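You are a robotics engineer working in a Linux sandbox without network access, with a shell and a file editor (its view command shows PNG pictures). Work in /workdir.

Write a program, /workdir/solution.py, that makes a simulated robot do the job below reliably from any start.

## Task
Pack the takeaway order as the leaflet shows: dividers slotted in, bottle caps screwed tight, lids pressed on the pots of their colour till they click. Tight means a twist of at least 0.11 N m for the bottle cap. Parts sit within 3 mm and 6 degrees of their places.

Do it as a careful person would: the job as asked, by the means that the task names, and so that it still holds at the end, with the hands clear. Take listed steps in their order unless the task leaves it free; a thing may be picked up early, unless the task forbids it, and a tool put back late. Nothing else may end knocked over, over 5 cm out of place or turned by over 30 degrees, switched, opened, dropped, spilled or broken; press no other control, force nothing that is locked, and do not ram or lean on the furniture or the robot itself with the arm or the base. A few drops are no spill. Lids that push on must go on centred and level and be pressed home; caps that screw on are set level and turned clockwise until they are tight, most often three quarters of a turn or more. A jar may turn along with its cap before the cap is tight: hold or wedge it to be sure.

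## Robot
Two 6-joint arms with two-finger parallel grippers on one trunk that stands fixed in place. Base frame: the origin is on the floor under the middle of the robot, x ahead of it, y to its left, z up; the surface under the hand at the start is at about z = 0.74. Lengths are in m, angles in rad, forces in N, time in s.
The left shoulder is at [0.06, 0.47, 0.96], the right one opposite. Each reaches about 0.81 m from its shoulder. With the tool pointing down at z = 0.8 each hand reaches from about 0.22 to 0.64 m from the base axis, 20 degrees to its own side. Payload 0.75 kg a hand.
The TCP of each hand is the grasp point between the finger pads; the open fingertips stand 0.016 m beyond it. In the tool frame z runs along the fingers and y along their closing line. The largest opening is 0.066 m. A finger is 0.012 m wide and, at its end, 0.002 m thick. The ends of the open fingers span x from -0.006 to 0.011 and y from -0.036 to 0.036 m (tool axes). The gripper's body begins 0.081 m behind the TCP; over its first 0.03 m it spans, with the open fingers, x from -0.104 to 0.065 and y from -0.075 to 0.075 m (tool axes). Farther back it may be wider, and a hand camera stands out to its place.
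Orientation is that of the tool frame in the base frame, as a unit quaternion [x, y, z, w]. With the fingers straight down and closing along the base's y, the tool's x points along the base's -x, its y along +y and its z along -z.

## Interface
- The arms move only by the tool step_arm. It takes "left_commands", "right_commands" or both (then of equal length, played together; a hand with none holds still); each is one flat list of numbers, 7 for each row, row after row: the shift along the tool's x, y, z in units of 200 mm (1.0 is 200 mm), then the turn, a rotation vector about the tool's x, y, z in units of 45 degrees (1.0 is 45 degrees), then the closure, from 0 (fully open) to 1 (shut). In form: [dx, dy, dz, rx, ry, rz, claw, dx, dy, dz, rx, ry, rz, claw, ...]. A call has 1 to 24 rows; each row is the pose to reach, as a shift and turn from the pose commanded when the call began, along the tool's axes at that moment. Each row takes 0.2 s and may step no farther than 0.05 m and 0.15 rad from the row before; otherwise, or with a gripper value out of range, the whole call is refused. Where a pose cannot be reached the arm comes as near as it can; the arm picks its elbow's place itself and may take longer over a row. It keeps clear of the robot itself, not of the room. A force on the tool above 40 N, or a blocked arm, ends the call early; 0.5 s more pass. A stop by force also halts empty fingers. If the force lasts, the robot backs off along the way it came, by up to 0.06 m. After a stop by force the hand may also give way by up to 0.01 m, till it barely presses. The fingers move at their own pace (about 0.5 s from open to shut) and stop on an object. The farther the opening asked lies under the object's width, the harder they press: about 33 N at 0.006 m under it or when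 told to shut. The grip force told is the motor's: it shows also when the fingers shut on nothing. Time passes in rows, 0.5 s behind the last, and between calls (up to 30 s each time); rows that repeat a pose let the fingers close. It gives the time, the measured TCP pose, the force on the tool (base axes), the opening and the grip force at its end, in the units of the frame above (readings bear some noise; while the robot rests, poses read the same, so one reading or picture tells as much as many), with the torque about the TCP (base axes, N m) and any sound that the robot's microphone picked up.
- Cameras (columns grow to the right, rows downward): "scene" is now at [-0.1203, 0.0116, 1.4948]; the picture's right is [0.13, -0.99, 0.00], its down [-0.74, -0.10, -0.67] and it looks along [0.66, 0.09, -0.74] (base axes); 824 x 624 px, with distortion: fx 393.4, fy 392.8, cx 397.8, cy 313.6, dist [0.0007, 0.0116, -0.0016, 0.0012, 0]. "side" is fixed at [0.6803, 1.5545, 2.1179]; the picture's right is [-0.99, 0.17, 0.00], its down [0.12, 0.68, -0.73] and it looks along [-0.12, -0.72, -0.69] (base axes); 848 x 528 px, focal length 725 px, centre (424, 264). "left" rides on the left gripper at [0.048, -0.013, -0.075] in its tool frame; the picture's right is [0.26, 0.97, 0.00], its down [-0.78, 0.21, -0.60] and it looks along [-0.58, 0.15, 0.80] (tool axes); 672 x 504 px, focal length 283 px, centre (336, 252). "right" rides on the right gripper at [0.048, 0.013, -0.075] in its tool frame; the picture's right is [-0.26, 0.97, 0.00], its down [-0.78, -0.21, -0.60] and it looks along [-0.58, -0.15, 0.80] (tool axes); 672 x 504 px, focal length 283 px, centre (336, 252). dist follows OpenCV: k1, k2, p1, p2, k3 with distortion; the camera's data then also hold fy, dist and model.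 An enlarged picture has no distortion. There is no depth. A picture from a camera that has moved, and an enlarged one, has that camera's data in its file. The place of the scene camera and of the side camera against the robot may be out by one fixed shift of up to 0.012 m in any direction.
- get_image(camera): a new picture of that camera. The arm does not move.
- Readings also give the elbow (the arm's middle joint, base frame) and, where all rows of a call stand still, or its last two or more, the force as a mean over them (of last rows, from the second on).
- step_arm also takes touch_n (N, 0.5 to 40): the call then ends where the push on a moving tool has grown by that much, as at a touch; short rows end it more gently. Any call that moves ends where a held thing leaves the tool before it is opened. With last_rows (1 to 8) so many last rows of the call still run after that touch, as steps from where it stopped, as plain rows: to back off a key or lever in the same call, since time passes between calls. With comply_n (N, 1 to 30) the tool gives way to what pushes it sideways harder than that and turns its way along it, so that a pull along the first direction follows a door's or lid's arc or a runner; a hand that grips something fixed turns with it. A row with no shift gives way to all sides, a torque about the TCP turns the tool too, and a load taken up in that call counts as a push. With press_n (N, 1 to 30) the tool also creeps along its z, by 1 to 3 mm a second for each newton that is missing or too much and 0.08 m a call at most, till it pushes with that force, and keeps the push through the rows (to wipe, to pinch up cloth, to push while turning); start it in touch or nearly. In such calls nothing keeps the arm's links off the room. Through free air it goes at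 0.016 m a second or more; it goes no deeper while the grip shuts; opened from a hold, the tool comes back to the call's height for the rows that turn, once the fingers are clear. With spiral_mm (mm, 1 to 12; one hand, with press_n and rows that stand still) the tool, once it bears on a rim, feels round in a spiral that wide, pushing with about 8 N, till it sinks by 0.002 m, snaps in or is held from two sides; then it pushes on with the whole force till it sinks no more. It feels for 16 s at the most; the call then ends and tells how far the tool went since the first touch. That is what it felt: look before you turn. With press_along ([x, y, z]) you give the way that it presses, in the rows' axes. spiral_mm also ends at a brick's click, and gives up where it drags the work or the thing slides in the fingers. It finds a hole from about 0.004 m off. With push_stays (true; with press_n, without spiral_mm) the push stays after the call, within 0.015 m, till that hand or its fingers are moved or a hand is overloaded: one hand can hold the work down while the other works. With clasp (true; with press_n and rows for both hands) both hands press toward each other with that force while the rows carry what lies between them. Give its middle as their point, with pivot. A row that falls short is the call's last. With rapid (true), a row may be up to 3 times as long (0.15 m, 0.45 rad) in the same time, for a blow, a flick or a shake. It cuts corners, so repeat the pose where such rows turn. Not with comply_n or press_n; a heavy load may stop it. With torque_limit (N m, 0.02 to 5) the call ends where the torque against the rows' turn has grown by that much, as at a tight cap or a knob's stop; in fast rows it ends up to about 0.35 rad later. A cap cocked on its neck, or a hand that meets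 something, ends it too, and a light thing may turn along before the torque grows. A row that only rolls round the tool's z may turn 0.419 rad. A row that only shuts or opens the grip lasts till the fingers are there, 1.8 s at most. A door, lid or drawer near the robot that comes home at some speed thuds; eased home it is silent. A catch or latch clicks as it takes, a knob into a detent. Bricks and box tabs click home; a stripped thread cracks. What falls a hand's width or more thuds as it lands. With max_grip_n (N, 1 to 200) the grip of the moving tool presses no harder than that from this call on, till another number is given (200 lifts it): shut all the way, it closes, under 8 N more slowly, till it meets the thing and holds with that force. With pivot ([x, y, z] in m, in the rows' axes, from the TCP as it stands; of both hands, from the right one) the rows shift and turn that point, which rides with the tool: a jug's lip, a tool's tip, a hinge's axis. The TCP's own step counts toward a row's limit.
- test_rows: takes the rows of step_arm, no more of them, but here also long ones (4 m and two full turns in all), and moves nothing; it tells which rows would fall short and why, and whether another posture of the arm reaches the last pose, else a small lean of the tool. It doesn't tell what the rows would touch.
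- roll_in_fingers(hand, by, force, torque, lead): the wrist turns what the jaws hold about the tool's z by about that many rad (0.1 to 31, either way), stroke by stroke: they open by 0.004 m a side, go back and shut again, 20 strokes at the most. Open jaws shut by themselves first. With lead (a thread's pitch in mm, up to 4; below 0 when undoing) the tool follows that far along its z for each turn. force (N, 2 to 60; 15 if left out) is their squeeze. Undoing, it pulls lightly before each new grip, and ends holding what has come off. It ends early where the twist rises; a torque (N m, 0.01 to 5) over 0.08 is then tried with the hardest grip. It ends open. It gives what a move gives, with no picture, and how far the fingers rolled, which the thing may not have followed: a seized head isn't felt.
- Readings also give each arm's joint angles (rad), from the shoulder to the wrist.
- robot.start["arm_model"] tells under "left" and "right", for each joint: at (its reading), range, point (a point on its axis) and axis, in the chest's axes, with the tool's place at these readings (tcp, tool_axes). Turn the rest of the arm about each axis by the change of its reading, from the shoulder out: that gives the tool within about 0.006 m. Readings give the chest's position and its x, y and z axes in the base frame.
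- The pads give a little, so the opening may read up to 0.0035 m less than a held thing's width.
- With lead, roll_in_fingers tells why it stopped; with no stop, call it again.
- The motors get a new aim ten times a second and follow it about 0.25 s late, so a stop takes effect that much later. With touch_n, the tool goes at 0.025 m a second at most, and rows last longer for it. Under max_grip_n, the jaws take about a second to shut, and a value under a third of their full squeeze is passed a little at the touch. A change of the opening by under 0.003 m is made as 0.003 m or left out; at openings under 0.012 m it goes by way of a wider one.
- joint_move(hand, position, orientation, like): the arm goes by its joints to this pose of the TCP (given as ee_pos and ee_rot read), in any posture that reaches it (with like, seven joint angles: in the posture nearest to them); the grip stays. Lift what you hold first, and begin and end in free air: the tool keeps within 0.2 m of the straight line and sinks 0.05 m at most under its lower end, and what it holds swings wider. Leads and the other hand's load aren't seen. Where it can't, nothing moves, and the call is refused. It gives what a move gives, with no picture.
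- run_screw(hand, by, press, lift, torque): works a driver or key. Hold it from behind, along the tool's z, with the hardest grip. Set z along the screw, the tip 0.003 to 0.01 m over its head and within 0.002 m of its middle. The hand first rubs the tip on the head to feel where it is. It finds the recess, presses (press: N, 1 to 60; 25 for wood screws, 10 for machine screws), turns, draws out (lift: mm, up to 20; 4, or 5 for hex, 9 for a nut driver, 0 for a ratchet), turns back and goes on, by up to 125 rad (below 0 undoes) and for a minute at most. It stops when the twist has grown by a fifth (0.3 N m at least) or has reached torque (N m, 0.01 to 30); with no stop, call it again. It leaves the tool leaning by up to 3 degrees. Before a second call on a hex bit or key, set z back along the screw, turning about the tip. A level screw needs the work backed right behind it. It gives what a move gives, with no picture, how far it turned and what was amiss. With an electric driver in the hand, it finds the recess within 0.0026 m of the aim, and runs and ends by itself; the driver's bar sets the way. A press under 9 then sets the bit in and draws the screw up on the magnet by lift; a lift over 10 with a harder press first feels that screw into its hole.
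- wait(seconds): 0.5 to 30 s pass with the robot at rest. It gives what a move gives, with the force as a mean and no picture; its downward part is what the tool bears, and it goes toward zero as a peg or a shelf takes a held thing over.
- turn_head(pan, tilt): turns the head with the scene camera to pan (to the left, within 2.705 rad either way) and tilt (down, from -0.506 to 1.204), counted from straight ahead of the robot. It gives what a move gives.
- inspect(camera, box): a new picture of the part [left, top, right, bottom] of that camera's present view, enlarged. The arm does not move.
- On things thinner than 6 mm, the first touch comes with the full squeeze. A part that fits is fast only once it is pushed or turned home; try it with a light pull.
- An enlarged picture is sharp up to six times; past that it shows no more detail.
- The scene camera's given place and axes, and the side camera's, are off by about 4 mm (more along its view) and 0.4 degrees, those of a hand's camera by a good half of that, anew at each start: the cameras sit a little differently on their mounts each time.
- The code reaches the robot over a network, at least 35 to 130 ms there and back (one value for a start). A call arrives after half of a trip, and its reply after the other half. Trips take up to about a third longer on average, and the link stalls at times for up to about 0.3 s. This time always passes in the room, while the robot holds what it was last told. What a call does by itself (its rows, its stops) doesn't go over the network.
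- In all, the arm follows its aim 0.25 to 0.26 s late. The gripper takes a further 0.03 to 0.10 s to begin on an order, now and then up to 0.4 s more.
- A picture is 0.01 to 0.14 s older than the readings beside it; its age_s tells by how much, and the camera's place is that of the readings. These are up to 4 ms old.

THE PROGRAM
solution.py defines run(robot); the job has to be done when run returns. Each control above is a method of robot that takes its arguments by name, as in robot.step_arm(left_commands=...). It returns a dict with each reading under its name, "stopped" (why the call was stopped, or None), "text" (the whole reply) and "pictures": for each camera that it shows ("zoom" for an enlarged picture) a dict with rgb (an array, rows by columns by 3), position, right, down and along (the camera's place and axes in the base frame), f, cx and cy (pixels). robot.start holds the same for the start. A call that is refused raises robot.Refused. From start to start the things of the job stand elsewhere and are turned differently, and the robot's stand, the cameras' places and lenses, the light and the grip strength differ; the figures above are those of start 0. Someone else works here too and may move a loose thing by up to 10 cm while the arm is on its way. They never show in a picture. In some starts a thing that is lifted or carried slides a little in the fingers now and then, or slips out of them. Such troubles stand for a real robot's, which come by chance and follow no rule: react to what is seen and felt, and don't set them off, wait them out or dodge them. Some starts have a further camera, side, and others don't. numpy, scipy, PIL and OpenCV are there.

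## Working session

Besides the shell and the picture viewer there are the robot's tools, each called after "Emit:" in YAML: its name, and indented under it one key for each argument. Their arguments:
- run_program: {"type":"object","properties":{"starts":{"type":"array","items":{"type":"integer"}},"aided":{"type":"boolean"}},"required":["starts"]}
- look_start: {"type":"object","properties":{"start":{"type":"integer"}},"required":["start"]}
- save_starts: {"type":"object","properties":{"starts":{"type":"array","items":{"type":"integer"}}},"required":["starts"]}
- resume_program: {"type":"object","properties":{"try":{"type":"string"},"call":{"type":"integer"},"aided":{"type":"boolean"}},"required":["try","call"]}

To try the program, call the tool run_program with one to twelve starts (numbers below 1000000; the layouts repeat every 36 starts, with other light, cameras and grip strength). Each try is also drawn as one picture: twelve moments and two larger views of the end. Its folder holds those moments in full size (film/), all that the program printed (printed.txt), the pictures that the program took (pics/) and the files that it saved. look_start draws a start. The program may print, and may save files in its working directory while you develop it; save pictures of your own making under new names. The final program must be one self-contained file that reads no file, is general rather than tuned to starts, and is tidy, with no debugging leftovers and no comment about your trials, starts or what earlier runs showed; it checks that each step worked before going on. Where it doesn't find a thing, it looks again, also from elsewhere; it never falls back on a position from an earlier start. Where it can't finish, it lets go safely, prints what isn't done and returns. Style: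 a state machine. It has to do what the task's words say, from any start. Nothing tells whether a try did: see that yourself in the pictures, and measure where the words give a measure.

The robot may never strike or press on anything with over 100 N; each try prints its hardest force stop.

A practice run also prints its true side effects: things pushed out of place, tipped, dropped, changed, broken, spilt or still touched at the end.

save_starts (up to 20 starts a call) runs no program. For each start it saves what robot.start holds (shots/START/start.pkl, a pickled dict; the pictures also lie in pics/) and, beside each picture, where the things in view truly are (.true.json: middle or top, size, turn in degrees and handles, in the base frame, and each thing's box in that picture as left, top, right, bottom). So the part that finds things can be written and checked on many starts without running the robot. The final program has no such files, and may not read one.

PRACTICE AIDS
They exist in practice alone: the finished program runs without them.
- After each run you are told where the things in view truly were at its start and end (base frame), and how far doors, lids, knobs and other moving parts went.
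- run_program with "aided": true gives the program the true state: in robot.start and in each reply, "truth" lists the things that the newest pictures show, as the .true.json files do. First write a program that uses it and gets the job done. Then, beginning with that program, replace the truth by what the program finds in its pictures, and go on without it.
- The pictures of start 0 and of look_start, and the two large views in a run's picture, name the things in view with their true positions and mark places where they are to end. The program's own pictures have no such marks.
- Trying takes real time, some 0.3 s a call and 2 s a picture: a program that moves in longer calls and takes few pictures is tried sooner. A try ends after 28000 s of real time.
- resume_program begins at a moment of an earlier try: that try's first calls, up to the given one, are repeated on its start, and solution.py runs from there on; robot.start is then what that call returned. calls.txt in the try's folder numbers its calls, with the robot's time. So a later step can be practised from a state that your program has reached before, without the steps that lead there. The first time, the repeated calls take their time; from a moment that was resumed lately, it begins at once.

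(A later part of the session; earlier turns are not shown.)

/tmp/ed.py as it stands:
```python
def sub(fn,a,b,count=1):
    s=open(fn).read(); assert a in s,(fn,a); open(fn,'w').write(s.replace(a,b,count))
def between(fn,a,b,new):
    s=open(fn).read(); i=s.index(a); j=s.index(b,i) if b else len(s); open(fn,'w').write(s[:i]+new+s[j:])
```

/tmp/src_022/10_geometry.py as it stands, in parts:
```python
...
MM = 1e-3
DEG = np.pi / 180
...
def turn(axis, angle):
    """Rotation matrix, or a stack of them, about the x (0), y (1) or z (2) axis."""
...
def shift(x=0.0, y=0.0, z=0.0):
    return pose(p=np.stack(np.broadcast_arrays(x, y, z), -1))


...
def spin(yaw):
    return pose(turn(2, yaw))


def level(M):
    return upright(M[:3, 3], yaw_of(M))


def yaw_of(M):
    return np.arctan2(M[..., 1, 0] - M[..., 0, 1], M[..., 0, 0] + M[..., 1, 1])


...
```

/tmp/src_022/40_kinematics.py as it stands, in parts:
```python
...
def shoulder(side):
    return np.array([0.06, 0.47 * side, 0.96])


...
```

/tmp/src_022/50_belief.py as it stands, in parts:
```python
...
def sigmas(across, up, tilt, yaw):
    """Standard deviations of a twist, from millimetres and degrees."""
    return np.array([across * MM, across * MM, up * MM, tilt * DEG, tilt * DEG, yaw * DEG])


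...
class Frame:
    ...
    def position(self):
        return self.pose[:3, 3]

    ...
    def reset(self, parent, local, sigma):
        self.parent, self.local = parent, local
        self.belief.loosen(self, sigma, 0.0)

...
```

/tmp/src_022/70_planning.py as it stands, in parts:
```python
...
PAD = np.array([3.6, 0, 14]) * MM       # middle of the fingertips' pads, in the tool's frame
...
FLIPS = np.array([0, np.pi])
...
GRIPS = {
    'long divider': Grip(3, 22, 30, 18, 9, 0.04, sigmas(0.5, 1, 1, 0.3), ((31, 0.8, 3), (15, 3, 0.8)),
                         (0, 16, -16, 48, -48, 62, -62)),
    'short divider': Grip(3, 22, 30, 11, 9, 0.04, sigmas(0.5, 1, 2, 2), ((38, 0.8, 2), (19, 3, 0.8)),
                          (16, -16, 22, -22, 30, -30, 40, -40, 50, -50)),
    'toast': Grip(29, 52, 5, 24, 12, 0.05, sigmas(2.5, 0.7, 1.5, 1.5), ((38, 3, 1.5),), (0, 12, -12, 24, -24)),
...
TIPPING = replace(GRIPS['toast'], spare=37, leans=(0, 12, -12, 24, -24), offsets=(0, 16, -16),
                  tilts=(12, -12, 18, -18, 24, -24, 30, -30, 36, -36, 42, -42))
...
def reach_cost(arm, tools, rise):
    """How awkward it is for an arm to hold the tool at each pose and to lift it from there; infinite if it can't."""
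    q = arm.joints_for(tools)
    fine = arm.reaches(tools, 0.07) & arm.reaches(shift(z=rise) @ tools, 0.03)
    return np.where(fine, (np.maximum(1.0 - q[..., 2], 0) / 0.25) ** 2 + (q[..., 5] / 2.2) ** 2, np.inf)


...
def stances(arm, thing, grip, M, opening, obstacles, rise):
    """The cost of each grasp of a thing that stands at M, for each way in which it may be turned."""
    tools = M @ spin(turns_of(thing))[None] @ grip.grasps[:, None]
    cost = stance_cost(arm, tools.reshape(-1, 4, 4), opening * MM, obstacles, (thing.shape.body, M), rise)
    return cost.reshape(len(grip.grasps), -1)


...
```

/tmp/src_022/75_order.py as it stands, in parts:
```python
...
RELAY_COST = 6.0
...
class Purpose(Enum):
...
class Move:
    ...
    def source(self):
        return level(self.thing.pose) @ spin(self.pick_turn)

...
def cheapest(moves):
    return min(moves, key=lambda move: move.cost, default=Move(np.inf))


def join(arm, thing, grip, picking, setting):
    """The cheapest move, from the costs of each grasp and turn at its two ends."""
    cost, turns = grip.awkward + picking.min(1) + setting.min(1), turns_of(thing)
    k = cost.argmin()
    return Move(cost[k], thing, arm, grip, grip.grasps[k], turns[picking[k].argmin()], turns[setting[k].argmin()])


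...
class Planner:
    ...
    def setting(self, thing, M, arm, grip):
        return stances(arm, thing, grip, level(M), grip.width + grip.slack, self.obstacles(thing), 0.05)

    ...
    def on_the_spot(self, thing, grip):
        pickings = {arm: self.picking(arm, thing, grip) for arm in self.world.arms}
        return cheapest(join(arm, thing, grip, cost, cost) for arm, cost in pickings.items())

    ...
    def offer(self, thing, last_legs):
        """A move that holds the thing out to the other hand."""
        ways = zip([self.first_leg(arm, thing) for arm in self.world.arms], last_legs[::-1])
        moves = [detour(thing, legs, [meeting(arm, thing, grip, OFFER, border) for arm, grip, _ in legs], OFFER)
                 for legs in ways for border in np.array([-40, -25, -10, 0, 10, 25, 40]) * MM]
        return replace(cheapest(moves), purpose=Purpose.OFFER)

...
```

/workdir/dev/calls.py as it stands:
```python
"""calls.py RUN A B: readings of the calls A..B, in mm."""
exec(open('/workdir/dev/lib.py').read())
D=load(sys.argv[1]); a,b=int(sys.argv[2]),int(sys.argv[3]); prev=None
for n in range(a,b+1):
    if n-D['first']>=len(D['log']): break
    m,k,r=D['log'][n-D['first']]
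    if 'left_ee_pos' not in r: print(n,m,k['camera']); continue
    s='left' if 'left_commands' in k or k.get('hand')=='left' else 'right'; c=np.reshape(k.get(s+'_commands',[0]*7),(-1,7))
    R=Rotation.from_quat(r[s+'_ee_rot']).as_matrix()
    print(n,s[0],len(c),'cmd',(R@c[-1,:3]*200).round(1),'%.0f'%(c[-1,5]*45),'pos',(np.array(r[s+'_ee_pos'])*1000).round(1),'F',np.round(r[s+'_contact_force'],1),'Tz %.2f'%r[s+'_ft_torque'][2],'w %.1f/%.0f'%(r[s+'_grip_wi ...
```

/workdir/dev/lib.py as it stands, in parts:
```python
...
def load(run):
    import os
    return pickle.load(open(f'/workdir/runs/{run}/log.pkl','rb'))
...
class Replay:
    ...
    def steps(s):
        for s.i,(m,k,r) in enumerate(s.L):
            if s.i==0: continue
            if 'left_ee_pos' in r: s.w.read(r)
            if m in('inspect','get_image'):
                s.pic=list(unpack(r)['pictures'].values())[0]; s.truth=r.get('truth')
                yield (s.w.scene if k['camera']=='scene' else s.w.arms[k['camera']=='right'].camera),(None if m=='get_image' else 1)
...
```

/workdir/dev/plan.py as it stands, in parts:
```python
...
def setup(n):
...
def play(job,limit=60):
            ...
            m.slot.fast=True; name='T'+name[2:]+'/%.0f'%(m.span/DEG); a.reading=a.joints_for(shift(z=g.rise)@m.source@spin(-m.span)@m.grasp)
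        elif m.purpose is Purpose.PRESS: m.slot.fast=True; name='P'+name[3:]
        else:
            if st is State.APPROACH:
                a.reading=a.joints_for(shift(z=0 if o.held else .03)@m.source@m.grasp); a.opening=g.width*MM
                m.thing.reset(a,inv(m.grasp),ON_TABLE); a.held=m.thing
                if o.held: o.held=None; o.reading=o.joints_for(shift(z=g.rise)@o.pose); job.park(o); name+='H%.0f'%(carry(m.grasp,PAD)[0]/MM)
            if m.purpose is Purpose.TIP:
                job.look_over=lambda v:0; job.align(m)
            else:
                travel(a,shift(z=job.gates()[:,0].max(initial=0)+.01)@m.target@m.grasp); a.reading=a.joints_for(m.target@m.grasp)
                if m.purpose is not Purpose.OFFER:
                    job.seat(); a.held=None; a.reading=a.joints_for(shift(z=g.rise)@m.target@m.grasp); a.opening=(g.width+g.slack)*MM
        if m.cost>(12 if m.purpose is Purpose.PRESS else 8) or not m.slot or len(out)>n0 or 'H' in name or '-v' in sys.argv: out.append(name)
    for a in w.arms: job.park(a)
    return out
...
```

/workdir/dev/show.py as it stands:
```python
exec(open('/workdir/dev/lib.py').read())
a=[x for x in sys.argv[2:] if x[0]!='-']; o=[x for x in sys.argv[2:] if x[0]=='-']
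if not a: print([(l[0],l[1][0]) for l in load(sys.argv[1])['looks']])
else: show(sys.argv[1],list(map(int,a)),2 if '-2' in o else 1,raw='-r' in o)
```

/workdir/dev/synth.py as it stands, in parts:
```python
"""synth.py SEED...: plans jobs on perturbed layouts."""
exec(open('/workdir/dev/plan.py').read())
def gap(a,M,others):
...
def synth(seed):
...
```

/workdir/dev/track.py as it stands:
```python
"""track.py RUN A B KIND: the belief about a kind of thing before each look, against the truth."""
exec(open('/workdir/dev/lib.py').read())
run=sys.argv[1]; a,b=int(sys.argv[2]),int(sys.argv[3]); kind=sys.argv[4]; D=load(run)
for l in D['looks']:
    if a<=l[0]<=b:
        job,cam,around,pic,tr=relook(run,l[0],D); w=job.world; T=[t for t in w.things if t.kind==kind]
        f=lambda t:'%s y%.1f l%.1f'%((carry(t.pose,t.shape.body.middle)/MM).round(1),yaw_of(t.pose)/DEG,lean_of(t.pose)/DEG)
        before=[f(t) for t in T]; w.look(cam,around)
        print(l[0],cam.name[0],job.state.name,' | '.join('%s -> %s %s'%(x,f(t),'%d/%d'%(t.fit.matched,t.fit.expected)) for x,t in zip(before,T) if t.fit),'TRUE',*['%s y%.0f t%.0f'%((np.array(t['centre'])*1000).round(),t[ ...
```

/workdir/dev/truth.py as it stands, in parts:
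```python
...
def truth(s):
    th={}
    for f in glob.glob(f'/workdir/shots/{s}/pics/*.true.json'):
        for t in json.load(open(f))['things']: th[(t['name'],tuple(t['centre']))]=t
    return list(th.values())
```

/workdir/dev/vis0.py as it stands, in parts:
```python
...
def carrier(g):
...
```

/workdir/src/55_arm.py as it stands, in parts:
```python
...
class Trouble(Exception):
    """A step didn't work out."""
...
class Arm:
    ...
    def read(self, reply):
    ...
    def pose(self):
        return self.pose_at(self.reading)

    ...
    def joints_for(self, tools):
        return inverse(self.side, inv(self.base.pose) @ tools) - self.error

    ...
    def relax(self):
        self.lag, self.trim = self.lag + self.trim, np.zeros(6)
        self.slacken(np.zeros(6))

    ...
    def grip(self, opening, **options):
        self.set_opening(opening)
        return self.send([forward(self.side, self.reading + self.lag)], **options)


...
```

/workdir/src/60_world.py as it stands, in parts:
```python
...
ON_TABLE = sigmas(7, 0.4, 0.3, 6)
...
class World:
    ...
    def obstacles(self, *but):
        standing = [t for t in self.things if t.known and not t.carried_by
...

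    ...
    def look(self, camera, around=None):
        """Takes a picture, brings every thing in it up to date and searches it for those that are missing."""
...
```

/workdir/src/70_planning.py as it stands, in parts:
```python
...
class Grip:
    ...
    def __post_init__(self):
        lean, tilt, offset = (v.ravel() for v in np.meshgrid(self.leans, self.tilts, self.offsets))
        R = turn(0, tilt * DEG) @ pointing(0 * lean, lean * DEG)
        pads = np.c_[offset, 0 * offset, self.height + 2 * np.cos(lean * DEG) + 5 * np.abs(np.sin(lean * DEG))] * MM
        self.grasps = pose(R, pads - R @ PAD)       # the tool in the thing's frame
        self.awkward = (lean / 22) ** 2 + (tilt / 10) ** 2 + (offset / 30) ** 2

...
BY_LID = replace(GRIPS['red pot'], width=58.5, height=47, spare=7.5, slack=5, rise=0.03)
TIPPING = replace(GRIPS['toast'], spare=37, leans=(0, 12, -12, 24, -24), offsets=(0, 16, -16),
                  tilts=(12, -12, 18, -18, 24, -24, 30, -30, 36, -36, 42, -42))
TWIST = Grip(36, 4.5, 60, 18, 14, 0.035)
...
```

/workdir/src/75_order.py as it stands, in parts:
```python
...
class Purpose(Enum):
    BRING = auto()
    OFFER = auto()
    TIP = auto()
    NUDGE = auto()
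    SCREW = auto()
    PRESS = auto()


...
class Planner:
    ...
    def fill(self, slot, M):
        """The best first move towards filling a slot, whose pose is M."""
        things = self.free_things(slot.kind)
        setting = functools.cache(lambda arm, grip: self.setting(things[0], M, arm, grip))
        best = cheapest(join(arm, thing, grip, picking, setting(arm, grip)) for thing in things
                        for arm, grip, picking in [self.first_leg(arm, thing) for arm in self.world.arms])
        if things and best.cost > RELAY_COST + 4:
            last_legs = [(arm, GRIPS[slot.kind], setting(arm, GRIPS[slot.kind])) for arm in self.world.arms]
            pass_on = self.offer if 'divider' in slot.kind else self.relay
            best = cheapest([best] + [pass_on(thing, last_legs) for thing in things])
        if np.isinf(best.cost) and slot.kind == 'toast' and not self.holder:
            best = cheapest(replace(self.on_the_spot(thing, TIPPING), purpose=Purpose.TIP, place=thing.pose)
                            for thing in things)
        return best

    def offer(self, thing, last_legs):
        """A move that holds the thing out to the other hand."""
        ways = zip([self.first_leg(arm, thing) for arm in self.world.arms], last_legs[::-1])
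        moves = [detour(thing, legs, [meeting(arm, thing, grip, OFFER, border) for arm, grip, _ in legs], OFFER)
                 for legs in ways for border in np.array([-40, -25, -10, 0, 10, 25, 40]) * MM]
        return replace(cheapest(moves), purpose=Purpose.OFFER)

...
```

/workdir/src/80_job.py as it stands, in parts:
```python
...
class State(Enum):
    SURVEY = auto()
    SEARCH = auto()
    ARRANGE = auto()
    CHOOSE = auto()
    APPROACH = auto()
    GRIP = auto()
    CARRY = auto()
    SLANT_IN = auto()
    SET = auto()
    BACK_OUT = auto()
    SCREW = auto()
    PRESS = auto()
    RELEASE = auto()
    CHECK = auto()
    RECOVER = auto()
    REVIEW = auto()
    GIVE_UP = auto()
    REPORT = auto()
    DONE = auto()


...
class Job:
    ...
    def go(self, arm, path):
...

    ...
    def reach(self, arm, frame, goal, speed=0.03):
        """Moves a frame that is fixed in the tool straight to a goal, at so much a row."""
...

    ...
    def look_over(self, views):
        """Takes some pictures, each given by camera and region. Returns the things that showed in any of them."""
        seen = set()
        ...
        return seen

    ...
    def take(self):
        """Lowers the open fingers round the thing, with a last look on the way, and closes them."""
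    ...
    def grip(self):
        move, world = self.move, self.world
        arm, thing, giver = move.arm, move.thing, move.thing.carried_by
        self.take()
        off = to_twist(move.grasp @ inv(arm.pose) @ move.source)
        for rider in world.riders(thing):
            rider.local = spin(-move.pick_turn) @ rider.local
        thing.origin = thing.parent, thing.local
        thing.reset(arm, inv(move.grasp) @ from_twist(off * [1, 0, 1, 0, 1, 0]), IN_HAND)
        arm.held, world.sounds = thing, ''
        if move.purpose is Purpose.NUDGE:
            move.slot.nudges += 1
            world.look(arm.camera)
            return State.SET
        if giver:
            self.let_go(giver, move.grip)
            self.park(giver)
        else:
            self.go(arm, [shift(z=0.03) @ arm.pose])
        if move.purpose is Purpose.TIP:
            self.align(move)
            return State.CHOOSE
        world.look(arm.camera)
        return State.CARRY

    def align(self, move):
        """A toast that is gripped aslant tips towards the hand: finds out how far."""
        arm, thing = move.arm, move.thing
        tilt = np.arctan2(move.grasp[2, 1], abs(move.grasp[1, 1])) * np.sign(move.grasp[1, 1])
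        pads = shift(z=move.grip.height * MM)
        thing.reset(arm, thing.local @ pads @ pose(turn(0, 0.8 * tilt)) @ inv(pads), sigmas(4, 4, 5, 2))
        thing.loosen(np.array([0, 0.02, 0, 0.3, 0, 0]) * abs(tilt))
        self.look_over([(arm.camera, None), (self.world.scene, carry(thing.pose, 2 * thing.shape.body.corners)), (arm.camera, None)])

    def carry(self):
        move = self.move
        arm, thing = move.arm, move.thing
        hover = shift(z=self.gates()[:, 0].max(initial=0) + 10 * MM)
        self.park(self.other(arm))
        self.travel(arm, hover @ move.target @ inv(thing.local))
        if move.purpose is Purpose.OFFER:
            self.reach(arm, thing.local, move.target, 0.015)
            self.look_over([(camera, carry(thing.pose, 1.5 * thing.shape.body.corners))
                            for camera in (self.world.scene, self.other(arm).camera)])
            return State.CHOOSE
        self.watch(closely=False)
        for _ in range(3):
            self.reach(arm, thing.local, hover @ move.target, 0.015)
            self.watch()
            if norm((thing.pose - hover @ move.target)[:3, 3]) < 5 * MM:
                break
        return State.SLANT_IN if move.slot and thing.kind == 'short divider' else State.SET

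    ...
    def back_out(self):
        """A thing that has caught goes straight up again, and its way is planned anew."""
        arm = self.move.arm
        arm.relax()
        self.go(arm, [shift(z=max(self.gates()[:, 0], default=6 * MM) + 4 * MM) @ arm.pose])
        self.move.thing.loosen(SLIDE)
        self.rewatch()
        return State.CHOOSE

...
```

```bash
cd /workdir; export OMP_NUM_THREADS=1 OPENBLAS_NUM_THREADS=1; python3 dev/calls.py 022_start8 190 202 | cut -c1-230; python3 dev/calls.py 022_start8 216 222 | cut -c1-230;  python3 dev/calls.py 022_start8 260 266 | cut -c1-230; python3 dev/track.py 022_start8 185 274 toast | cut -c1-330; python3 dev/show.py 022_start8 191 193 204 205 208 216 -r
```

```text
190 l 1 cmd [ -0.4  -2.3 -20. ] 0 pos [764.  354.3 866.3] F [ 4.9 -0.7  3.9] Tz 0.04 w 66.0/0   {'stops so far': '1, the hardest at 40 N'}
191 get_image left
192 l 2 cmd [ -0.7  -0.  -17.9] -0 pos [762.5 354.9 845.5] F [-9.1  2.2  3.9] Tz 0.04 w 66.0/0   {'stops so far': '1, the hardest at 40 N'}
193 get_image left
194 l 6 cmd [  2.8  -1.  -31. ] -0 pos [764.  355.1 812.9] F [-12.4   3.7   4. ] Tz 0.05 w 66.0/0   {'stops so far': '1, the hardest at 40 N'}
195 l 1 cmd [-3.4 -0.6 -6.3] -0 pos [763.9 353.4 811.6] F [0.  0.1 3.3] Tz -0.07 w 66.0/0   {'stops so far': '1, the hardest at 40 N'}
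196 l 1 cmd [-1.4  1.1 -1.9] 0 pos [761.9 353.8 808.8] F [-3.6  1.3  3.8] Tz -0.03 w 66.0/0   {'stops so far': '1, the hardest at 40 N'}
197 l 1 cmd [-0. -0. -0.] 0 pos [761.1 354.6 806.7] F [-4.4  1.9  4.4] Tz 0.03 w 47.9/5  {'max_grip_n': 5} {'stops so far': '1, the hardest at 40 N'}
198 l 3 cmd [ 5.1 -1.5 54.5] -0 pos [759.7 352.9 834.6] F [-14.7   2.1   0.2] Tz -0.06 w 30.7/0 stopped in row 3 (left hand): the held thing left the tool; the commanded pose is now the measured one  {'stops so far': '1, the harde
199 l 1 cmd [ 0. -0. -0.] -0 pos [760.6 352.8 835.3] F [ 2.4 -0.5 -1. ] Tz -0.05 w 19.7/0   {'stops so far': '1, the hardest at 40 N'}
200 l 19 cmd [-370.7   47.9  132.9] -5 pos [402.  445.6 979.1] F [10.9 -1.2 -2. ] Tz -0.14 w 0.0/6   {'stops so far': '1, the hardest at 40 N'}
201 l 1 cmd [ 2.2 -1.2 -2.1] 0 pos [402.1 445.3 979.3] F [0.3 0.3 2.6] Tz 0.10 w 0.0/6   {'stops so far': '1, the hardest at 40 N'}
202 l 1 cmd [-0.  0. -0.] -0 pos [402.  444.8 979.1] F [-1.4  0.2  0.9] Tz -0.07 w 8.0/0   {'stops so far': '1, the hardest at 40 N'}
216 get_image left
217 l 6 cmd [ -0.2   0.4 -34.9] -0 pos [764.4 358.  810.3] F [ 3.  -0.6  4.9] Tz -0.13 w 65.9/0   {'stops so far': '1, the hardest at 40 N'}
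218 l 1 cmd [-0. -0.  0.] -0 pos [764.1 358.6 807.6] F [ 9.1 -1.1  2.6] Tz -0.11 w 47.2/5  {'max_grip_n': 5} {'stops so far': '1, the hardest at 40 N'}
219 l 3 cmd [ 4.9 -0.8 54.7] 0 pos [764.1 358.8 835.3] F [-2.4 -0.1  0.5] Tz 0.03 w 30.5/0 stopped in row 3 (left hand): the held thing left the tool; the commanded pose is now the measured one  {'stops so far': '1, the hardest at
220 l 1 cmd [-0.  0.  0.] 0 pos [763.6 359.1 834.2] F [-3.7 -0.1  0.3] Tz -0.05 w 18.6/0   {'stops so far': '1, the hardest at 40 N'}
221 l 19 cmd [-372.8   45.5  114.6] -5 pos [402.8 451.  958.8] F [ 9.9  0.5 -2.1] Tz 0.14 w 0.0/22   {'stops so far': '1, the hardest at 40 N'}
222 l 1 cmd [ 2.1 -0.5 -2.2] -0 pos [402.7 451.1 958.7] F [-3.5 -0.8  1.7] Tz -0.04 w 0.0/22   {'stops so far': '1, the hardest at 40 N'}
260 l 6 cmd [ -0.4  -0.2 -35.8] 0 pos [765.3 352.4 806.3] F [-10.5   2.5   4.1] Tz 0.09 w 65.9/0   {'stops so far': '1, the hardest at 40 N'}
261 l 1 cmd [ 2.3 -0.8  4.8] -0 pos [767.1 352.3 809. ] F [-15.5   2.7   3.7] Tz -0.06 w 65.9/0   {'stops so far': '1, the hardest at 40 N'}
262 l 1 cmd [ 0.  0. -0.] -0 pos [767.9 351.9 809.6] F [-4.4  1.   3.9] Tz 0.06 w 47.0/3  {'max_grip_n': 5} {'stops so far': '1, the hardest at 40 N'}
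263 l 3 cmd [ 3.9 -0.2 50.3] -0 pos [766.8 352.2 835.2] F [-16.6   3.9   0.4] Tz -0.06 w 25.0/0 stopped in row 3 (left hand): the held thing left the tool; the commanded pose is now the measured one  {'stops so far': '1, the harde
264 l 1 cmd [-0. -0. -0.] 0 pos [767.6 352.4 837.1] F [-2.7  0.9 -0.3] Tz -0.05 w 0.6/0   {'stops so far': '1, the hardest at 40 N'}
265 l 1 cmd [-0.  0.  0.] 0 pos [767.5 352.6 837. ] F [ 3.  -1.  -0.9] Tz -0.03 w 9.4/0   {'stops so far': '1, the hardest at 40 N'}
266 l 3 cmd [ 2.2 -0.3 46.2] -0 pos [764.8 353.  861.5] F [ 3.6 -0.8 -7.4] Tz -0.08 w 9.4/0   {'stops so far': '1, the hardest at 40 N'}
189 l APPROACH [781.  378.8 780. ] y68.5 l0.1 -> [780.7 378.8 780. ] y68.5 l0.1 77/80 TRUE [595. 100. 783.] y105 t0 [780. 373. 780.] y-112 t0
191 l APPROACH [780.7 378.8 780. ] y68.5 l0.1 -> [780.6 378.8 780. ] y68.5 l0.1 75/78 TRUE [595. 100. 783.] y105 t0 [780. 373. 780.] y-112 t0
193 l GRIP [780.6 378.8 780. ] y68.5 l0.1 -> [780.6 378.8 780. ] y68.5 l0.1 76/79 TRUE [595. 100. 783.] y105 t0 [780. 373. 780.] y-112 t0
204 s SURVEY [417.9 471.  953.6] y-104.3 l1.1 -> [781.3 378.2 780. ] y-110.8 l0.0 40/41 | [597.4 103.7 783.6] y105.5 l0.5 -> [597.2 103.9 783.4] y105.5 l0.4 31/31 TRUE [595. 100. 783.] y105 t0 [780. 372. 780.] y-111 t0
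205 s SURVEY [781.3 378.2 780. ] y-110.8 l0.0 -> [781.  378.2 780. ] y-110.8 l0.0 85/91 | [597.2 103.9 783.4] y105.5 l0.4 -> [596.8 104.1 783.1] y105.5 l0.8 69/69 TRUE [595. 100. 783.] y105 t0 [780. 372. 780.] y-111 t0
206 s SURVEY  TRUE [595. 100. 783.] y105 t0 [780. 372. 780.] y-111 t0
207 s SURVEY [781.  378.3 780. ] y-110.8 l0.0 -> [781.  378.5 780. ] y-110.8 l0.1 90/96 TRUE [595. 100. 783.] y105 t0 [780. 372. 780.] y-111 t0
208 l SURVEY [781.  378.5 780. ] y-110.8 l0.1 -> [781.  378.5 780. ] y-110.8 l0.1 64/71 TRUE [595. 100. 783.] y105 t0 [780. 372. 780.] y-111 t0
209 r SURVEY  TRUE [595. 100. 783.] y105 t0 [780. 372. 780.] y-111 t0
212 l APPROACH [780.7 378.2 780. ] y-110.8 l0.1 -> [780.7 378.3 779.9] y-110.8 l0.1 64/73 | [596.4 104.  783.1] y105.5 l0.8 -> [596.9 104.1 783.1] y105.5 l0.2 14/17 TRUE [595. 100. 783.] y105 t0 [780. 372. 780.] y-111 t0
214 l APPROACH [780.7 378.3 779.9] y-110.8 l0.1 -> [780.7 378.4 779.9] y-110.8 l0.1 71/73 TRUE [595. 100. 783.] y105 t0 [780. 372. 780.] y-111 t0
216 l GRIP [780.7 378.4 779.9] y-110.8 l0.1 -> [780.7 378.4 779.9] y-110.8 l0.1 73/73 TRUE [595. 100. 783.] y105 t0 [780. 372. 780.] y-111 t0
225 s SURVEY [417.7 467.8 932.5] y-103.4 l1.4 -> [782.2 378.1 780. ] y-110.2 l0.0 41/43 | [597.  104.1 783. ] y105.5 l0.2 -> [597.  104.2 783. ] y105.5 l0.2 31/31 TRUE [595. 100. 783.] y105 t0 [782. 372. 780.] y-111 t0
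226 s SURVEY [782.2 378.1 780. ] y-110.2 l0.0 -> [782.1 378.1 780. ] y-110.3 l0.1 85/92 | [597.  104.2 783. ] y105.5 l0.2 -> [596.9 104.3 783. ] y105.5 l0.1 70/71 TRUE [595. 100. 783.] y105 t0 [782. 372. 780.] y-111 t0
227 s SURVEY  TRUE [595. 100. 783.] y105 t0 [782. 372. 780.] y-111 t0
228 s SURVEY [782.1 378.2 780. ] y-110.3 l0.1 -> [782.1 378.3 780. ] y-110.3 l0.1 92/98 TRUE [595. 100. 783.] y105 t0 [782. 372. 780.] y-111 t0
229 l SURVEY [782.1 378.3 780. ] y-110.3 l0.1 -> [782.1 378.3 780. ] y-110.3 l0.1 63/69 TRUE [595. 100. 783.] y105 t0 [782. 372. 780.] y-111 t0
230 r SURVEY  TRUE [595. 100. 783.] y105 t0 [782. 372. 780.] y-111 t0
233 l APPROACH [781.9 378.1 780. ] y-110.3 l0.1 -> [781.8 378.2 780. ] y-110.4 l0.1 100/105 TRUE [595. 100. 783.] y105 t0 [782. 372. 780.] y-111 t0
235 l APPROACH [781.8 378.2 780. ] y-110.4 l0.1 -> [781.9 378.3 780. ] y-110.4 l0.1 105/105 TRUE [595. 100. 783.] y105 t0 [782. 372. 780.] y-111 t0
237 l GRIP [781.9 378.3 780. ] y-110.4 l0.1 -> [781.8 378.2 780. ] y-110.4 l0.1 99/100 TRUE [595. 100. 783.] y105 t0 [782. 372. 780.] y-111 t0
247 s SURVEY [418.8 470.9 949.2] y-102.5 l1.3 -> [784.3 378.3 780. ] y-108.4 l0.0 41/43 | [596.7 104.2 783. ] y105.5 l0.1 -> [596.8 104.4 782.9] y105.5 l0.1 31/31 TRUE [595. 100. 783.] y105 t0 [784. 372. 780.] y-109 t0
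248 s SURVEY [784.3 378.3 780. ] y-108.4 l0.0 -> [784.2 378.3 780. ] y-108.6 l0.1 87/94 | [596.8 104.4 782.9] y105.5 l0.1 -> [596.7 104.4 782.9] y105.5 l0.1 69/71 TRUE [595. 100. 783.] y105 t0 [784. 372. 780.] y-109 t0
249 s SURVEY  TRUE [595. 100. 783.] y105 t0 [784. 372. 780.] y-109 t0
250 s SURVEY [784.3 378.4 780. ] y-108.6 l0.1 -> [784.2 378.4 780. ] y-108.6 l0.1 95/100 TRUE [595. 100. 783.] y105 t0 [784. 372. 780.] y-109 t0
251 l SURVEY [784.2 378.4 780. ] y-108.6 l0.1 -> [784.2 378.5 780. ] y-108.6 l0.1 63/70 TRUE [595. 100. 783.] y105 t0 [784. 372. 780.] y-109 t0
252 r SURVEY  TRUE [595. 100. 783.] y105 t0 [784. 372. 780.] y-109 t0
255 l APPROACH [784.  378.3 780. ] y-108.6 l0.1 -> [783.7 378.3 780. ] y-108.6 l0.1 72/80 TRUE [595. 100. 783.] y105 t0 [784. 372. 780.] y-109 t0
257 l APPROACH [783.7 378.3 780. ] y-108.6 l0.1 -> [783.7 378.3 780. ] y-108.6 l0.1 76/77 TRUE [595. 100. 783.] y105 t0 [784. 372. 780.] y-109 t0
259 l GRIP [783.7 378.3 780. ] y-108.6 l0.1 -> [783.7 378.3 780. ] y-108.6 l0.1 77/77 TRUE [595. 100. 783.] y105 t0 [784. 372. 780.] y-109 t0
269 s SURVEY [784.1 378.3 807.3] y-108.5 l0.4 -> [797.1 374.5 780. ] y-96.8 l0.0 45/45 | [596.6 104.4 782.9] y105.5 l0.1 -> [596.6 104.4 782.9] y105.5 l0.1 31/31 TRUE [595. 100. 783.] y105 t0 [797. 368. 780.] y-97 t0
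270 s SURVEY [797.1 374.5 780. ] y-96.8 l0.0 -> [797.  374.6 780. ] y-96.6 l0.1 89/92 | [596.6 104.4 782.9] y105.5 l0.1 -> [596.6 104.5 782.9] y105.5 l0.0 69/71 TRUE [595. 100. 783.] y105 t0 [797. 368. 780.] y-97 t0
271 s SURVEY  TRUE [595. 100. 783.] y105 t0 [797. 368. 780.] y-97 t0
272 s SURVEY [797.  374.6 780. ] y-96.6 l0.1 -> [797.  374.7 780. ] y-96.6 l0.2 99/103 TRUE [595. 100. 783.] y105 t0 [797. 368. 780.] y-97 t0
273 l SURVEY [797.  374.7 780. ] y-96.6 l0.2 -> [797.1 374.8 780. ] y-96.6 l0.3 61/68 TRUE [595. 100. 783.] y105 t0 [797. 368. 780.] y-97 t0
274 r SURVEY  TRUE [595. 100. 783.] y105 t0 [797. 368. 780.] y-97 t0
191 toat:75/78 missing []
193 toat:76/79 missing []
204 carr:205/210 rack:80/82 lonr:105/119 shor:70/85 shor:99/113 bote:108/116 bote:108/114 bote:102/113 redt:31/31 yelt:27/27 gret:29/29 redd:21/24 yeld:22/25 gred:30/30 toat:40/41 toat:31/31 capp:24/24 capp:20/24 capp:23/24 missing []
205 carr:207/209 rack:99/124 lonr:111/119 shor:95/99 shor:95/111 bote:154/161 bote:142/153 bote:141/151 gret:63/63 redd:49/53 yeld:39/43 toat:85/91 toat:69/69 capp:39/39 capp:38/38 capp:38/38 missing []
208 carr:149/156 lonr:51/57 shor:72/78 shor:16/21 bote:147/153 bote:62/86 bote:112/125 yelt:18/24 gret:13/18 redd:22/22 toat:64/71 capp:31/31 capp:24/24 capp:24/24 missing []
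216 redt:20/23 gret:38/43 redd:31/31 toat:73/73 missing []
```

View /tmp/a.png

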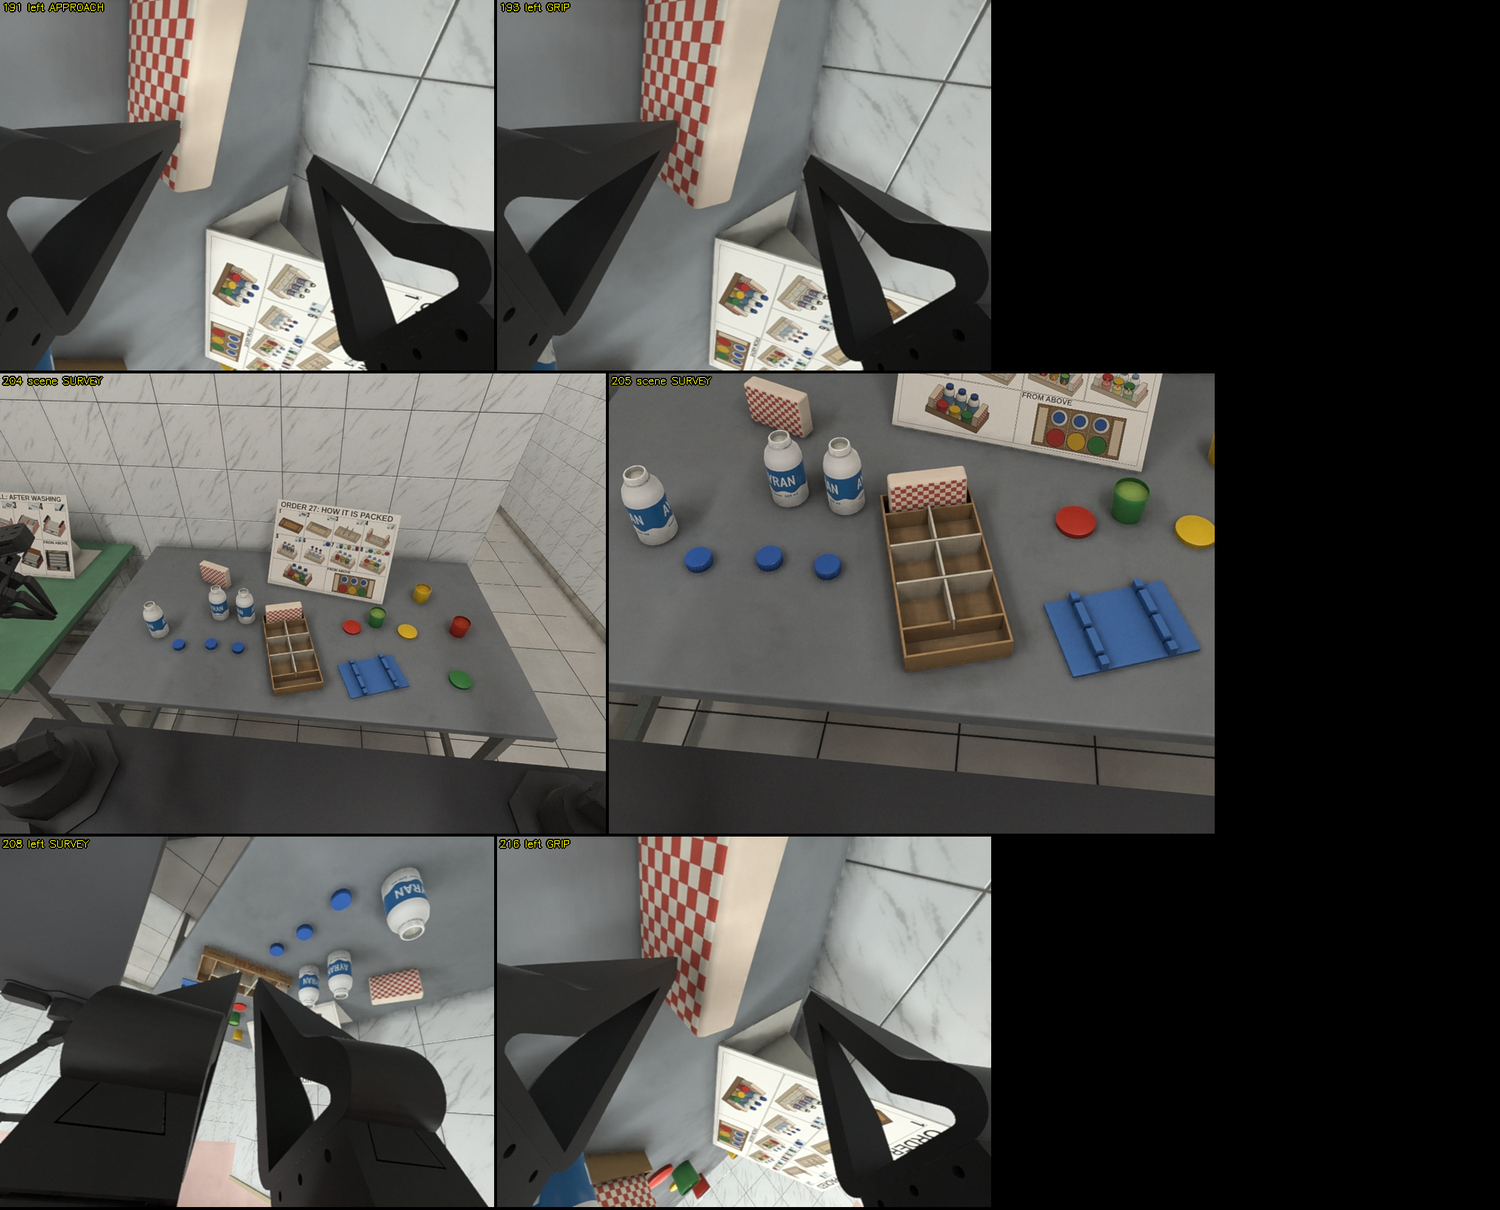

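```bash
cd /workdir; export OMP_NUM_THREADS=1 OPENBLAS_NUM_THREADS=1; cat > /tmp/e2.py <<'E'
exec(open('/tmp/ed.py').read())
A='src/55_arm.py'; J='src/80_job.py'; V='src/30_vision.py'; W='src/60_world.py'; P='src/70_planning.py'; O='src/75_order.py'
sub(P,"pads = np.c_[offset, 0 * offset, self","pads = np.c_[offset, 0.1 * tilt, self")
sub(P,"TIPPING = replace(GRIPS['toast'], spare=37, leans","TIPPING = replace(GRIPS['toast'], height=45, spare=37, rise=0.05, leans")
sub(P,"""leans=(0, 12, -12, 24, -24), offsets=(0, 16, -16),
                  tilts""","""leans=(0, 12, -12, 24, -24), offsets=(0, 16, -16),
                  tilts""")
sub(P,"spare=37, rise=0.05, leans","spare=37, leans")
sub(J,"    CARRY = auto()\n","    TIP = auto()\n    CARRY = auto()\n")
sub(J,"""        self.take()
        off = to_twist""","""        self.take()
        if move.purpose is Purpose.TIP:
            return State.TIP
        off = to_twist""")
between(J,"        if move.purpose is Purpose.TIP:\n            self.align(move)","    def carry(self)",'''        world.look(arm.camera)
        return State.CARRY

    def tip(self):
        """A toast that is gripped aslant is drawn towards the hand, so that it tips into line with the fingers."""
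        move, world = self.move, self.world
        arm, thing, start = move.arm, move.thing, move.arm.pose
        tilt, (along, _, height) = np.arctan2(move.grasp[1, 2], -move.grasp[2, 2]), carry(move.grasp, PAD)
        self.reach(arm, np.eye(4), pose(p=-tilt * (height + 7 * MM) * move.source[:3, 1]) @ start, 0.005)
        arm.grip(0)
        if arm.opening > (move.grip.width + 6) * MM:
            self.reach(arm, np.eye(4), start, 0.005)
            raise Trouble(f'the {thing.kind} does not tip')
        R = turn(0, -tilt) @ move.grasp[:3, :3]
        thing.origin = thing.parent, thing.local
        thing.reset(arm, inv(pose(R, [along, 0, height] - R @ PAD)), sigmas(3, 5, 4, 2))
        arm.held = thing
        self.go(arm, [shift(z=0.03) @ arm.pose])
        region = carry(thing.pose, 2 * thing.shape.body.corners)
        self.look_over([(arm.camera, None), (world.scene, region), (arm.camera, None)])
        return State.CHOOSE

''')
sub(J,"""                arm.relax()
            if arm.held and not arm.grips:
""","""                arm.relax()
            if arm.held:
                arm.grip(0)
            if arm.held and not arm.grips:
""")
sub('dev/plan.py',"job.look_over=lambda v:0; job.align(m)","""tilt,(al,_,h)=np.arctan2(m.grasp[1,2],-m.grasp[2,2]),carry(m.grasp,PAD); R=turn(0,-tilt)@m.grasp[:3,:3]
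                m.thing.reset(a,inv(pose(R,[al,0,h]-R@PAD)),ON_TABLE)""")
E
python3 /tmp/e2.py; python3 dev/plan.py 7 8 -v 2>&1 | cut -c1-420;  python3 dev/synth.py 105 -v | cut -c1-900
```

```text
7 25s lo:r2@15 sh:r11@36 sh:r2@8 to:l7@8R to:l1@8 to:l5@22TIP-16 to:l6@12R to:r0 bo:l1@22 bo:l0@15 bo:l0 ca:l2@22 T:r3@22/128 ca:l1@15 T:l3@22/135 ca:l0 T:l1/322 ret:r4@29 grt:r3@22 yet:r2@15 red:r4@29 P:l10 grd:r2@8 P:r10 yed:r2@15 P:l10
8 33s lo:r5@36 sh:l5@36 sh:l5@43 to:l10@22 [no hand can get at the toast] [no hand can get at the toast] [no hand can get at the toast] [no hand can get at the toast] bo:l2@22 bo:l1@15 bo:l0@8 ca:l2@22 T:l5@36/98 ca:l1@15 T:l4@22/120 ca:l0@8 T:l3@15/150 yet:r11@43R grt:r9@22R ret:r9R ret:l2@22 grt:l2@15 yet:l2@15 red:r10@22R yed:r11@8R grd:r12@36R yed:l3@29 P:l10 red:l3@22 P:l11@15 grd:l2@8 P:l10
105 124s UNDONE lo:r1@8 sh:r2@22 sh:r1@8 to:l2@12TIP0 to:l6R to:l1@12TIP0 to:l6R to:l1@12TIP0 to:l6R to:l1@12TIP0 to:l6R to:l1@12TIP0 to:l6R to:l1@12TIP0 to:l6R to:l1@12TIP0 to:l6R to:l1@12TIP0 to:l6R to:l1@12TIP0 to:l6R to:l1@12TIP0 to:l6R to:l1@12TIP0 to:l6R to:l1@12TIP0 to:l6R to:l1@12TIP0 to:l6R to:l1@12TIP0 to:l6R to:l1@12TIP0 to:l6R to:l1@12TIP0 to:l6R to:l1@12TIP0 to:l6R to:l1@12TIP0 to:l6R to:l1@12TIP0 to:l6R to:l1@12TIP0 to:l6R bo:l2@29 bo:l1@22 bo:l3@36 ca:l3@29 T:r6@43/98 ca:l2@22 T:r4@29/120 ca:l1@15 T:r2/322 grt:r2@22 yet:r2@15 ret:r2@15 grd:l9R grd:r3@22 P:r11@22 yed:r2@8 P:r10@8 red:r2@8 P:r10
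```

```bash
cd /workdir; export OMP_NUM_THREADS=1 OPENBLAS_NUM_THREADS=1; cat > /tmp/e3.py <<'E'
exec(open('/tmp/ed.py').read())
A='src/55_arm.py'; J='src/80_job.py'; V='src/30_vision.py'; W='src/60_world.py'; P='src/70_planning.py'; O='src/75_order.py'
sub(P,"        pads = np.c_[offset, 0.1 * tilt, self.height + 2 * np.cos(lean * DEG) + 5 * np.abs(np.sin(lean * DEG))] * MM\n",
"        height = self.height + 2 * np.cos(lean * DEG) + 5 * np.abs(np.sin(lean * DEG))\n        pads = np.c_[offset, np.clip(0.1 * tilt, -3, 3), height] * MM\n")
sub(P,"tilts=(12, -12, 18, -18, 24, -24, 30, -30, 36, -36, 42, -42))","tilts=(*range(-54, -11, 6), *range(12, 55, 6)))")
between(J,"        tilt, (along, _, height)","        arm.grip(0)\n        if arm.opening",'''        tilt = np.arctan2(move.grasp[1, 2], -move.grasp[2, 2])
        R, edge = turn(0, -tilt) @ move.grasp[:3, :3], shift(y=-np.sign(tilt) * move.grip.width * MM / 2)
        in_line = inv(pose(R, carry(move.grasp, PAD) * [1, 0, 1] - R @ PAD))
        self.reach(arm, in_line, move.source @ edge @ pose(turn(0, tilt)) @ inv(edge), 0.005)
''')
sub(J,"        R = turn(0, -tilt) @ move.grasp[:3, :3]\n        thing.origin","        thing.origin")
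sub(J,"thing.reset(arm, inv(pose(R, [along, 0, height] - R @ PAD)), sigmas(3, 5, 4, 2))","thing.reset(arm, in_line, sigmas(3, 5, 4, 2))")
between(O,"        if things and best.cost > RELAY_COST + 4:","    def offer(",'''        if not things or best.cost < RELAY_COST + 4:
            return best
        last_legs = [(arm, GRIPS[slot.kind], setting(arm, GRIPS[slot.kind])) for arm in self.world.arms]
        pass_on = self.offer if 'divider' in slot.kind else self.relay
        best = cheapest([best] + [pass_on(thing, last_legs) for thing in things])
        if np.isinf(best.cost) and slot.kind == 'toast' and not self.holder:
            tip = cheapest(replace(self.on_the_spot(thing, TIPPING), place=thing.pose) for thing in things)
            return replace(tip, cost=tip.cost + min(map(least, last_legs)), purpose=Purpose.TIP)
        return best

''')
E
python3 /tmp/e3.py; (python3 dev/plan.py 7 8 -v 2>&1 | cut -c1-220) &  python3 dev/synth.py 105 -v | cut -c1-500; wait
```

```text
105 43s UNDONE lo:r1@8 sh:r2@22 sh:r1@8 to:l1@15 [no hand can get at the toast] [no hand can get at the toast] [no hand can get at the toast] [no hand can get at the toast] bo:l2@29 bo:l1@15 bo:l6@36 ca:l3@29 T:r6@43/98 ca:l2@22 T:r4@29/120 ca:l1@15 T:r2/322 ret:r2@15 grt:r2@22 yet:r2@15 grd:l9R grd:r3@22 P:r11@22 red:r2@8 P:r10 yed:r2@8 P:r10@8
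7 28s lo:r2@15 sh:r11@36 sh:r2@8 to:l7@8R to:l1@8 to:l5@22TIP-16 to:l6@12R to:r0 bo:l1@22 bo:l0@15 bo:l0 ca:l2@22 T:r3@22/128 ca:l1@15 T:l3@22/135 ca:l0 T:l1/322 ret:r4@29 grt:r3@22 yet:r2@15 red:r4@29 P:l10 grd:r2@8 P:r
8 29s lo:r5@36 sh:l5@36 sh:l5@43 to:l10@22 to:l29@54TIP0 to:l1 bo:l2@22 bo:l1@15 bo:l0@8 ca:l2@22 T:l5@36/98 ca:l1@15 T:l4@22/120 ca:l0@8 T:l3@15/150 yet:r11@43R grt:r9@22R ret:r9R grt:l2@22 ret:l2@22 yet:l2@15 red:r10@2
```

```bash
cd /workdir; export OMP_NUM_THREADS=1 OPENBLAS_NUM_THREADS=1; cat > /tmp/t.py <<'E'
exec(open('/workdir/dev/synth.py').read())
job=setup(8); w=job.world; t=max([t for t in w.things if t.kind=='toast'],key=lambda t:t.position[0]); a=w.arms[0]
g=TIPPING; tools=level(t.pose)@spin(FLIPS)[None]@g.grasps[:,None]
rc=reach_cost(a,tools,g.rise); c=stances(a,t,g,level(t.pose),66,w.obstacles(t),g.rise)
tilt=np.round(np.arctan2(g.grasps[:,1,2],-g.grasps[:,2,2])/DEG)
for v in np.unique(tilt):
    k=tilt==v
    if np.isfinite(rc[k]).any(): print(v,rc[k].min().round(1),c[k].min().round(1),(c[k]+g.awkward[k,None]).min().round(1), np.isfinite(rc[k]).sum())
k=np.flatnonzero((abs(tilt)==48))
for i in k:
    for j in (0,1):
        q=a.joints_for(tools[i,j])
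        if q[2]>.5: print(tilt[i],j,carry(g.grasps[i],PAD)[0].round(3),q.round(2),rc[i,j].round(1),c[i,j].round(1))
job=synth(105); w=job.world; print(w.carrier.position,yaw_of(w.carrier.pose)/DEG)
for s in job.steps[2]:
    M=w.carrier.pose@s.place; print(M[:3,3],[norm(M[:2,3]-a.base.position[:2]) for a in w.arms])
E
python3 /tmp/t.py | head -50
```

```text
-54.0 0.1 0.1 29.3 1
-48.0 1.2 inf inf 1
48.0 0.3 inf inf 2
54.0 0.0 inf inf 1
-48.0 1 0.0 [0.06 1.13 0.8  0.55 0.46 0.84] inf inf
-48.0 1 0.016 [0.03 1.16 0.74 0.55 0.5  0.84] inf inf
-48.0 1 -0.016 [0.09 1.1  0.85 0.55 0.43 0.86] inf inf
-48.0 1 0.0 [ 0.14  1.08  0.9  -0.08  0.3   1.48] inf inf
-48.0 1 0.016 [ 0.11  1.1   0.86 -0.01  0.32  1.4 ] inf inf
-48.0 1 -0.016 [ 0.16  1.06  0.94 -0.16  0.29  1.58] inf inf
-48.0 1 0.0 [-0.01  1.27  0.52  0.74  0.77  0.69] inf inf
-48.0 1 -0.016 [0.02 1.22 0.63 0.77 0.71 0.66] inf inf
-48.0 1 0.0 [ 0.21  1.1   0.89 -0.84  0.4   2.25] inf inf
-48.0 1 0.016 [ 0.19  1.11  0.86 -0.78  0.39  2.17] inf inf
-48.0 1 -0.016 [ 0.24  1.09  0.91 -0.89  0.41  2.31] 1.2 inf
48.0 0 0.0 [ 0.07  1.11  0.83  0.55  0.45 -2.29] inf inf
48.0 0 0.016 [ 0.1   1.09  0.87  0.54  0.41 -2.27] 1.3 inf
48.0 0 -0.016 [ 0.05  1.14  0.77  0.55  0.49 -2.3 ] inf inf
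48.0 0 0.0 [ 0.    1.23  0.59  0.76  0.74 -2.47] inf inf
48.0 0 0.016 [ 0.03  1.19  0.68  0.79  0.69 -2.49] inf inf
48.0 0 0.0 [ 0.15  1.08  0.91 -0.11  0.3  -1.62] inf inf
48.0 0 0.016 [ 0.18  1.06  0.94 -0.19  0.29 -1.52] inf inf
48.0 0 -0.016 [ 0.12  1.1   0.87 -0.04  0.32 -1.71] inf inf
48.0 0 0.0 [ 0.23  1.11  0.88 -0.84  0.41 -0.88] inf inf
48.0 0 0.016 [ 0.25  1.1   0.9  -0.89  0.42 -0.82] 0.3 inf
48.0 0 -0.016 [ 0.2   1.12  0.85 -0.79  0.4  -0.95] inf inf
[ 0.481  -0.0508  0.74  ] -169.96169284118727
[ 0.5963 -0.0304  0.743 ] [np.float64(0.7334350719075212), np.float64(0.6934301982189812)]
[ 0.3658 -0.0712  0.743 ] [np.float64(0.6215923993715113), np.float64(0.5026078002441667)]
```

```bash
cd /workdir; export OMP_NUM_THREADS=1 OPENBLAS_NUM_THREADS=1; cat > /tmp/t.py <<'E'
exec(open('/workdir/dev/synth.py').read())
s=pickle.load(open('/workdir/shots/8/start.pkl','rb')); m=s['arm_model']['left']
print([j['range'] for j in m['joints']] if 'joints' in m else m)
job=setup(8); w=job.world; t=max([t for t in w.things if t.kind=='toast'],key=lambda t:t.position[0]); a=w.arms[0]
for h in (47,49,51):
    g=replace(TIPPING,height=h)
    c=stances(a,t,g,level(t.pose),66,w.obstacles(t),g.rise)
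    tilt=np.round(np.arctan2(g.grasps[:,1,2],-g.grasps[:,2,2])/DEG)
    print(h,[(int(v),float((c[tilt==v]+g.awkward[tilt==v,None]).min().round(1))) for v in np.unique(tilt) if np.isfinite(c[tilt==v]).any()])
import glob
for n in range(18):
    T=truth(n); print(n,' '.join('%s%.0f'%(t['name'].split()[-1][:2],1000*min(norm(np.array(t['centre'][:2])-shoulder(s)[:2]) for s in (1,-1))) for t in T if min(norm(np.array(t['centre'][:2])-shoulder(s)[:2]) for s in (1,-1))>.62))
E
python3 /tmp/t.py | head -50
```

```text
{'at': [0.77475, 0.3927, 0.0, 1.38195, 0.00105, 1.38248, 0.76986], 'range': [[-3.05433, 3.05433], [-1.81514, 1.22173], [0.0, 0.0], [0.03491, 3.10669], [-3.05433, 3.05433], [-1.8326, 2.19911], [-3.05433, 3.05433]], 'point': [[0.06, 0.47, -0.048], [0.06, 0.47, 0.0], [0.06, 0.47, 0.0], [0.1814, 0.3512, 0.2544], [0.3213, 0.2142, 0.2138], [0.3913, 0.1457, 0.1936], [0.39, 0.1467, 0.0889]], 'axis': [[0.0, 0.0, -1.0], [0.6996, 0.7146, 0.0], [0.0, 0.0, 0.0], [0.6996, 0.7146, 0.0], [-0.6997, 0.6851, 0.2026], [0.6994, 0.7147, -0.001], [0.0119, -0.0102, 0.9999]], 'slides': [False, False, False, False, False, False, False], 'tcp': [0.389, 0.1477, -0.0061], 'tool_axes': [[-0.9999, 0.0038, 0.0111], [0.0039, 0.9999, 0.0102], [-0.0111, 0.0102, -0.9999]]}
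47 [(-54, 29.3), (-48, 23.8), (48, 30.6)]
49 [(-54, 29.3), (-48, 23.8), (48, 30.6)]
51 [(-54, 29.3), (-48, 23.8), (-42, 19.4), (42, 19.4), (48, 26.0)]
0 po660 li686
1 bo627 bo634 po689 po625
2 po636
3 ca622
4 bo666 po648
5 bo624 po660
6 bo624 bo660
7 to648
8 po709 po630 to727 li642
9 bo639 po673 po687
10 po654
11 po636
12 po657
13 li660
14 po663
15 bo684
16 po666
17 bo644 bo674 po696 po661 to664
```

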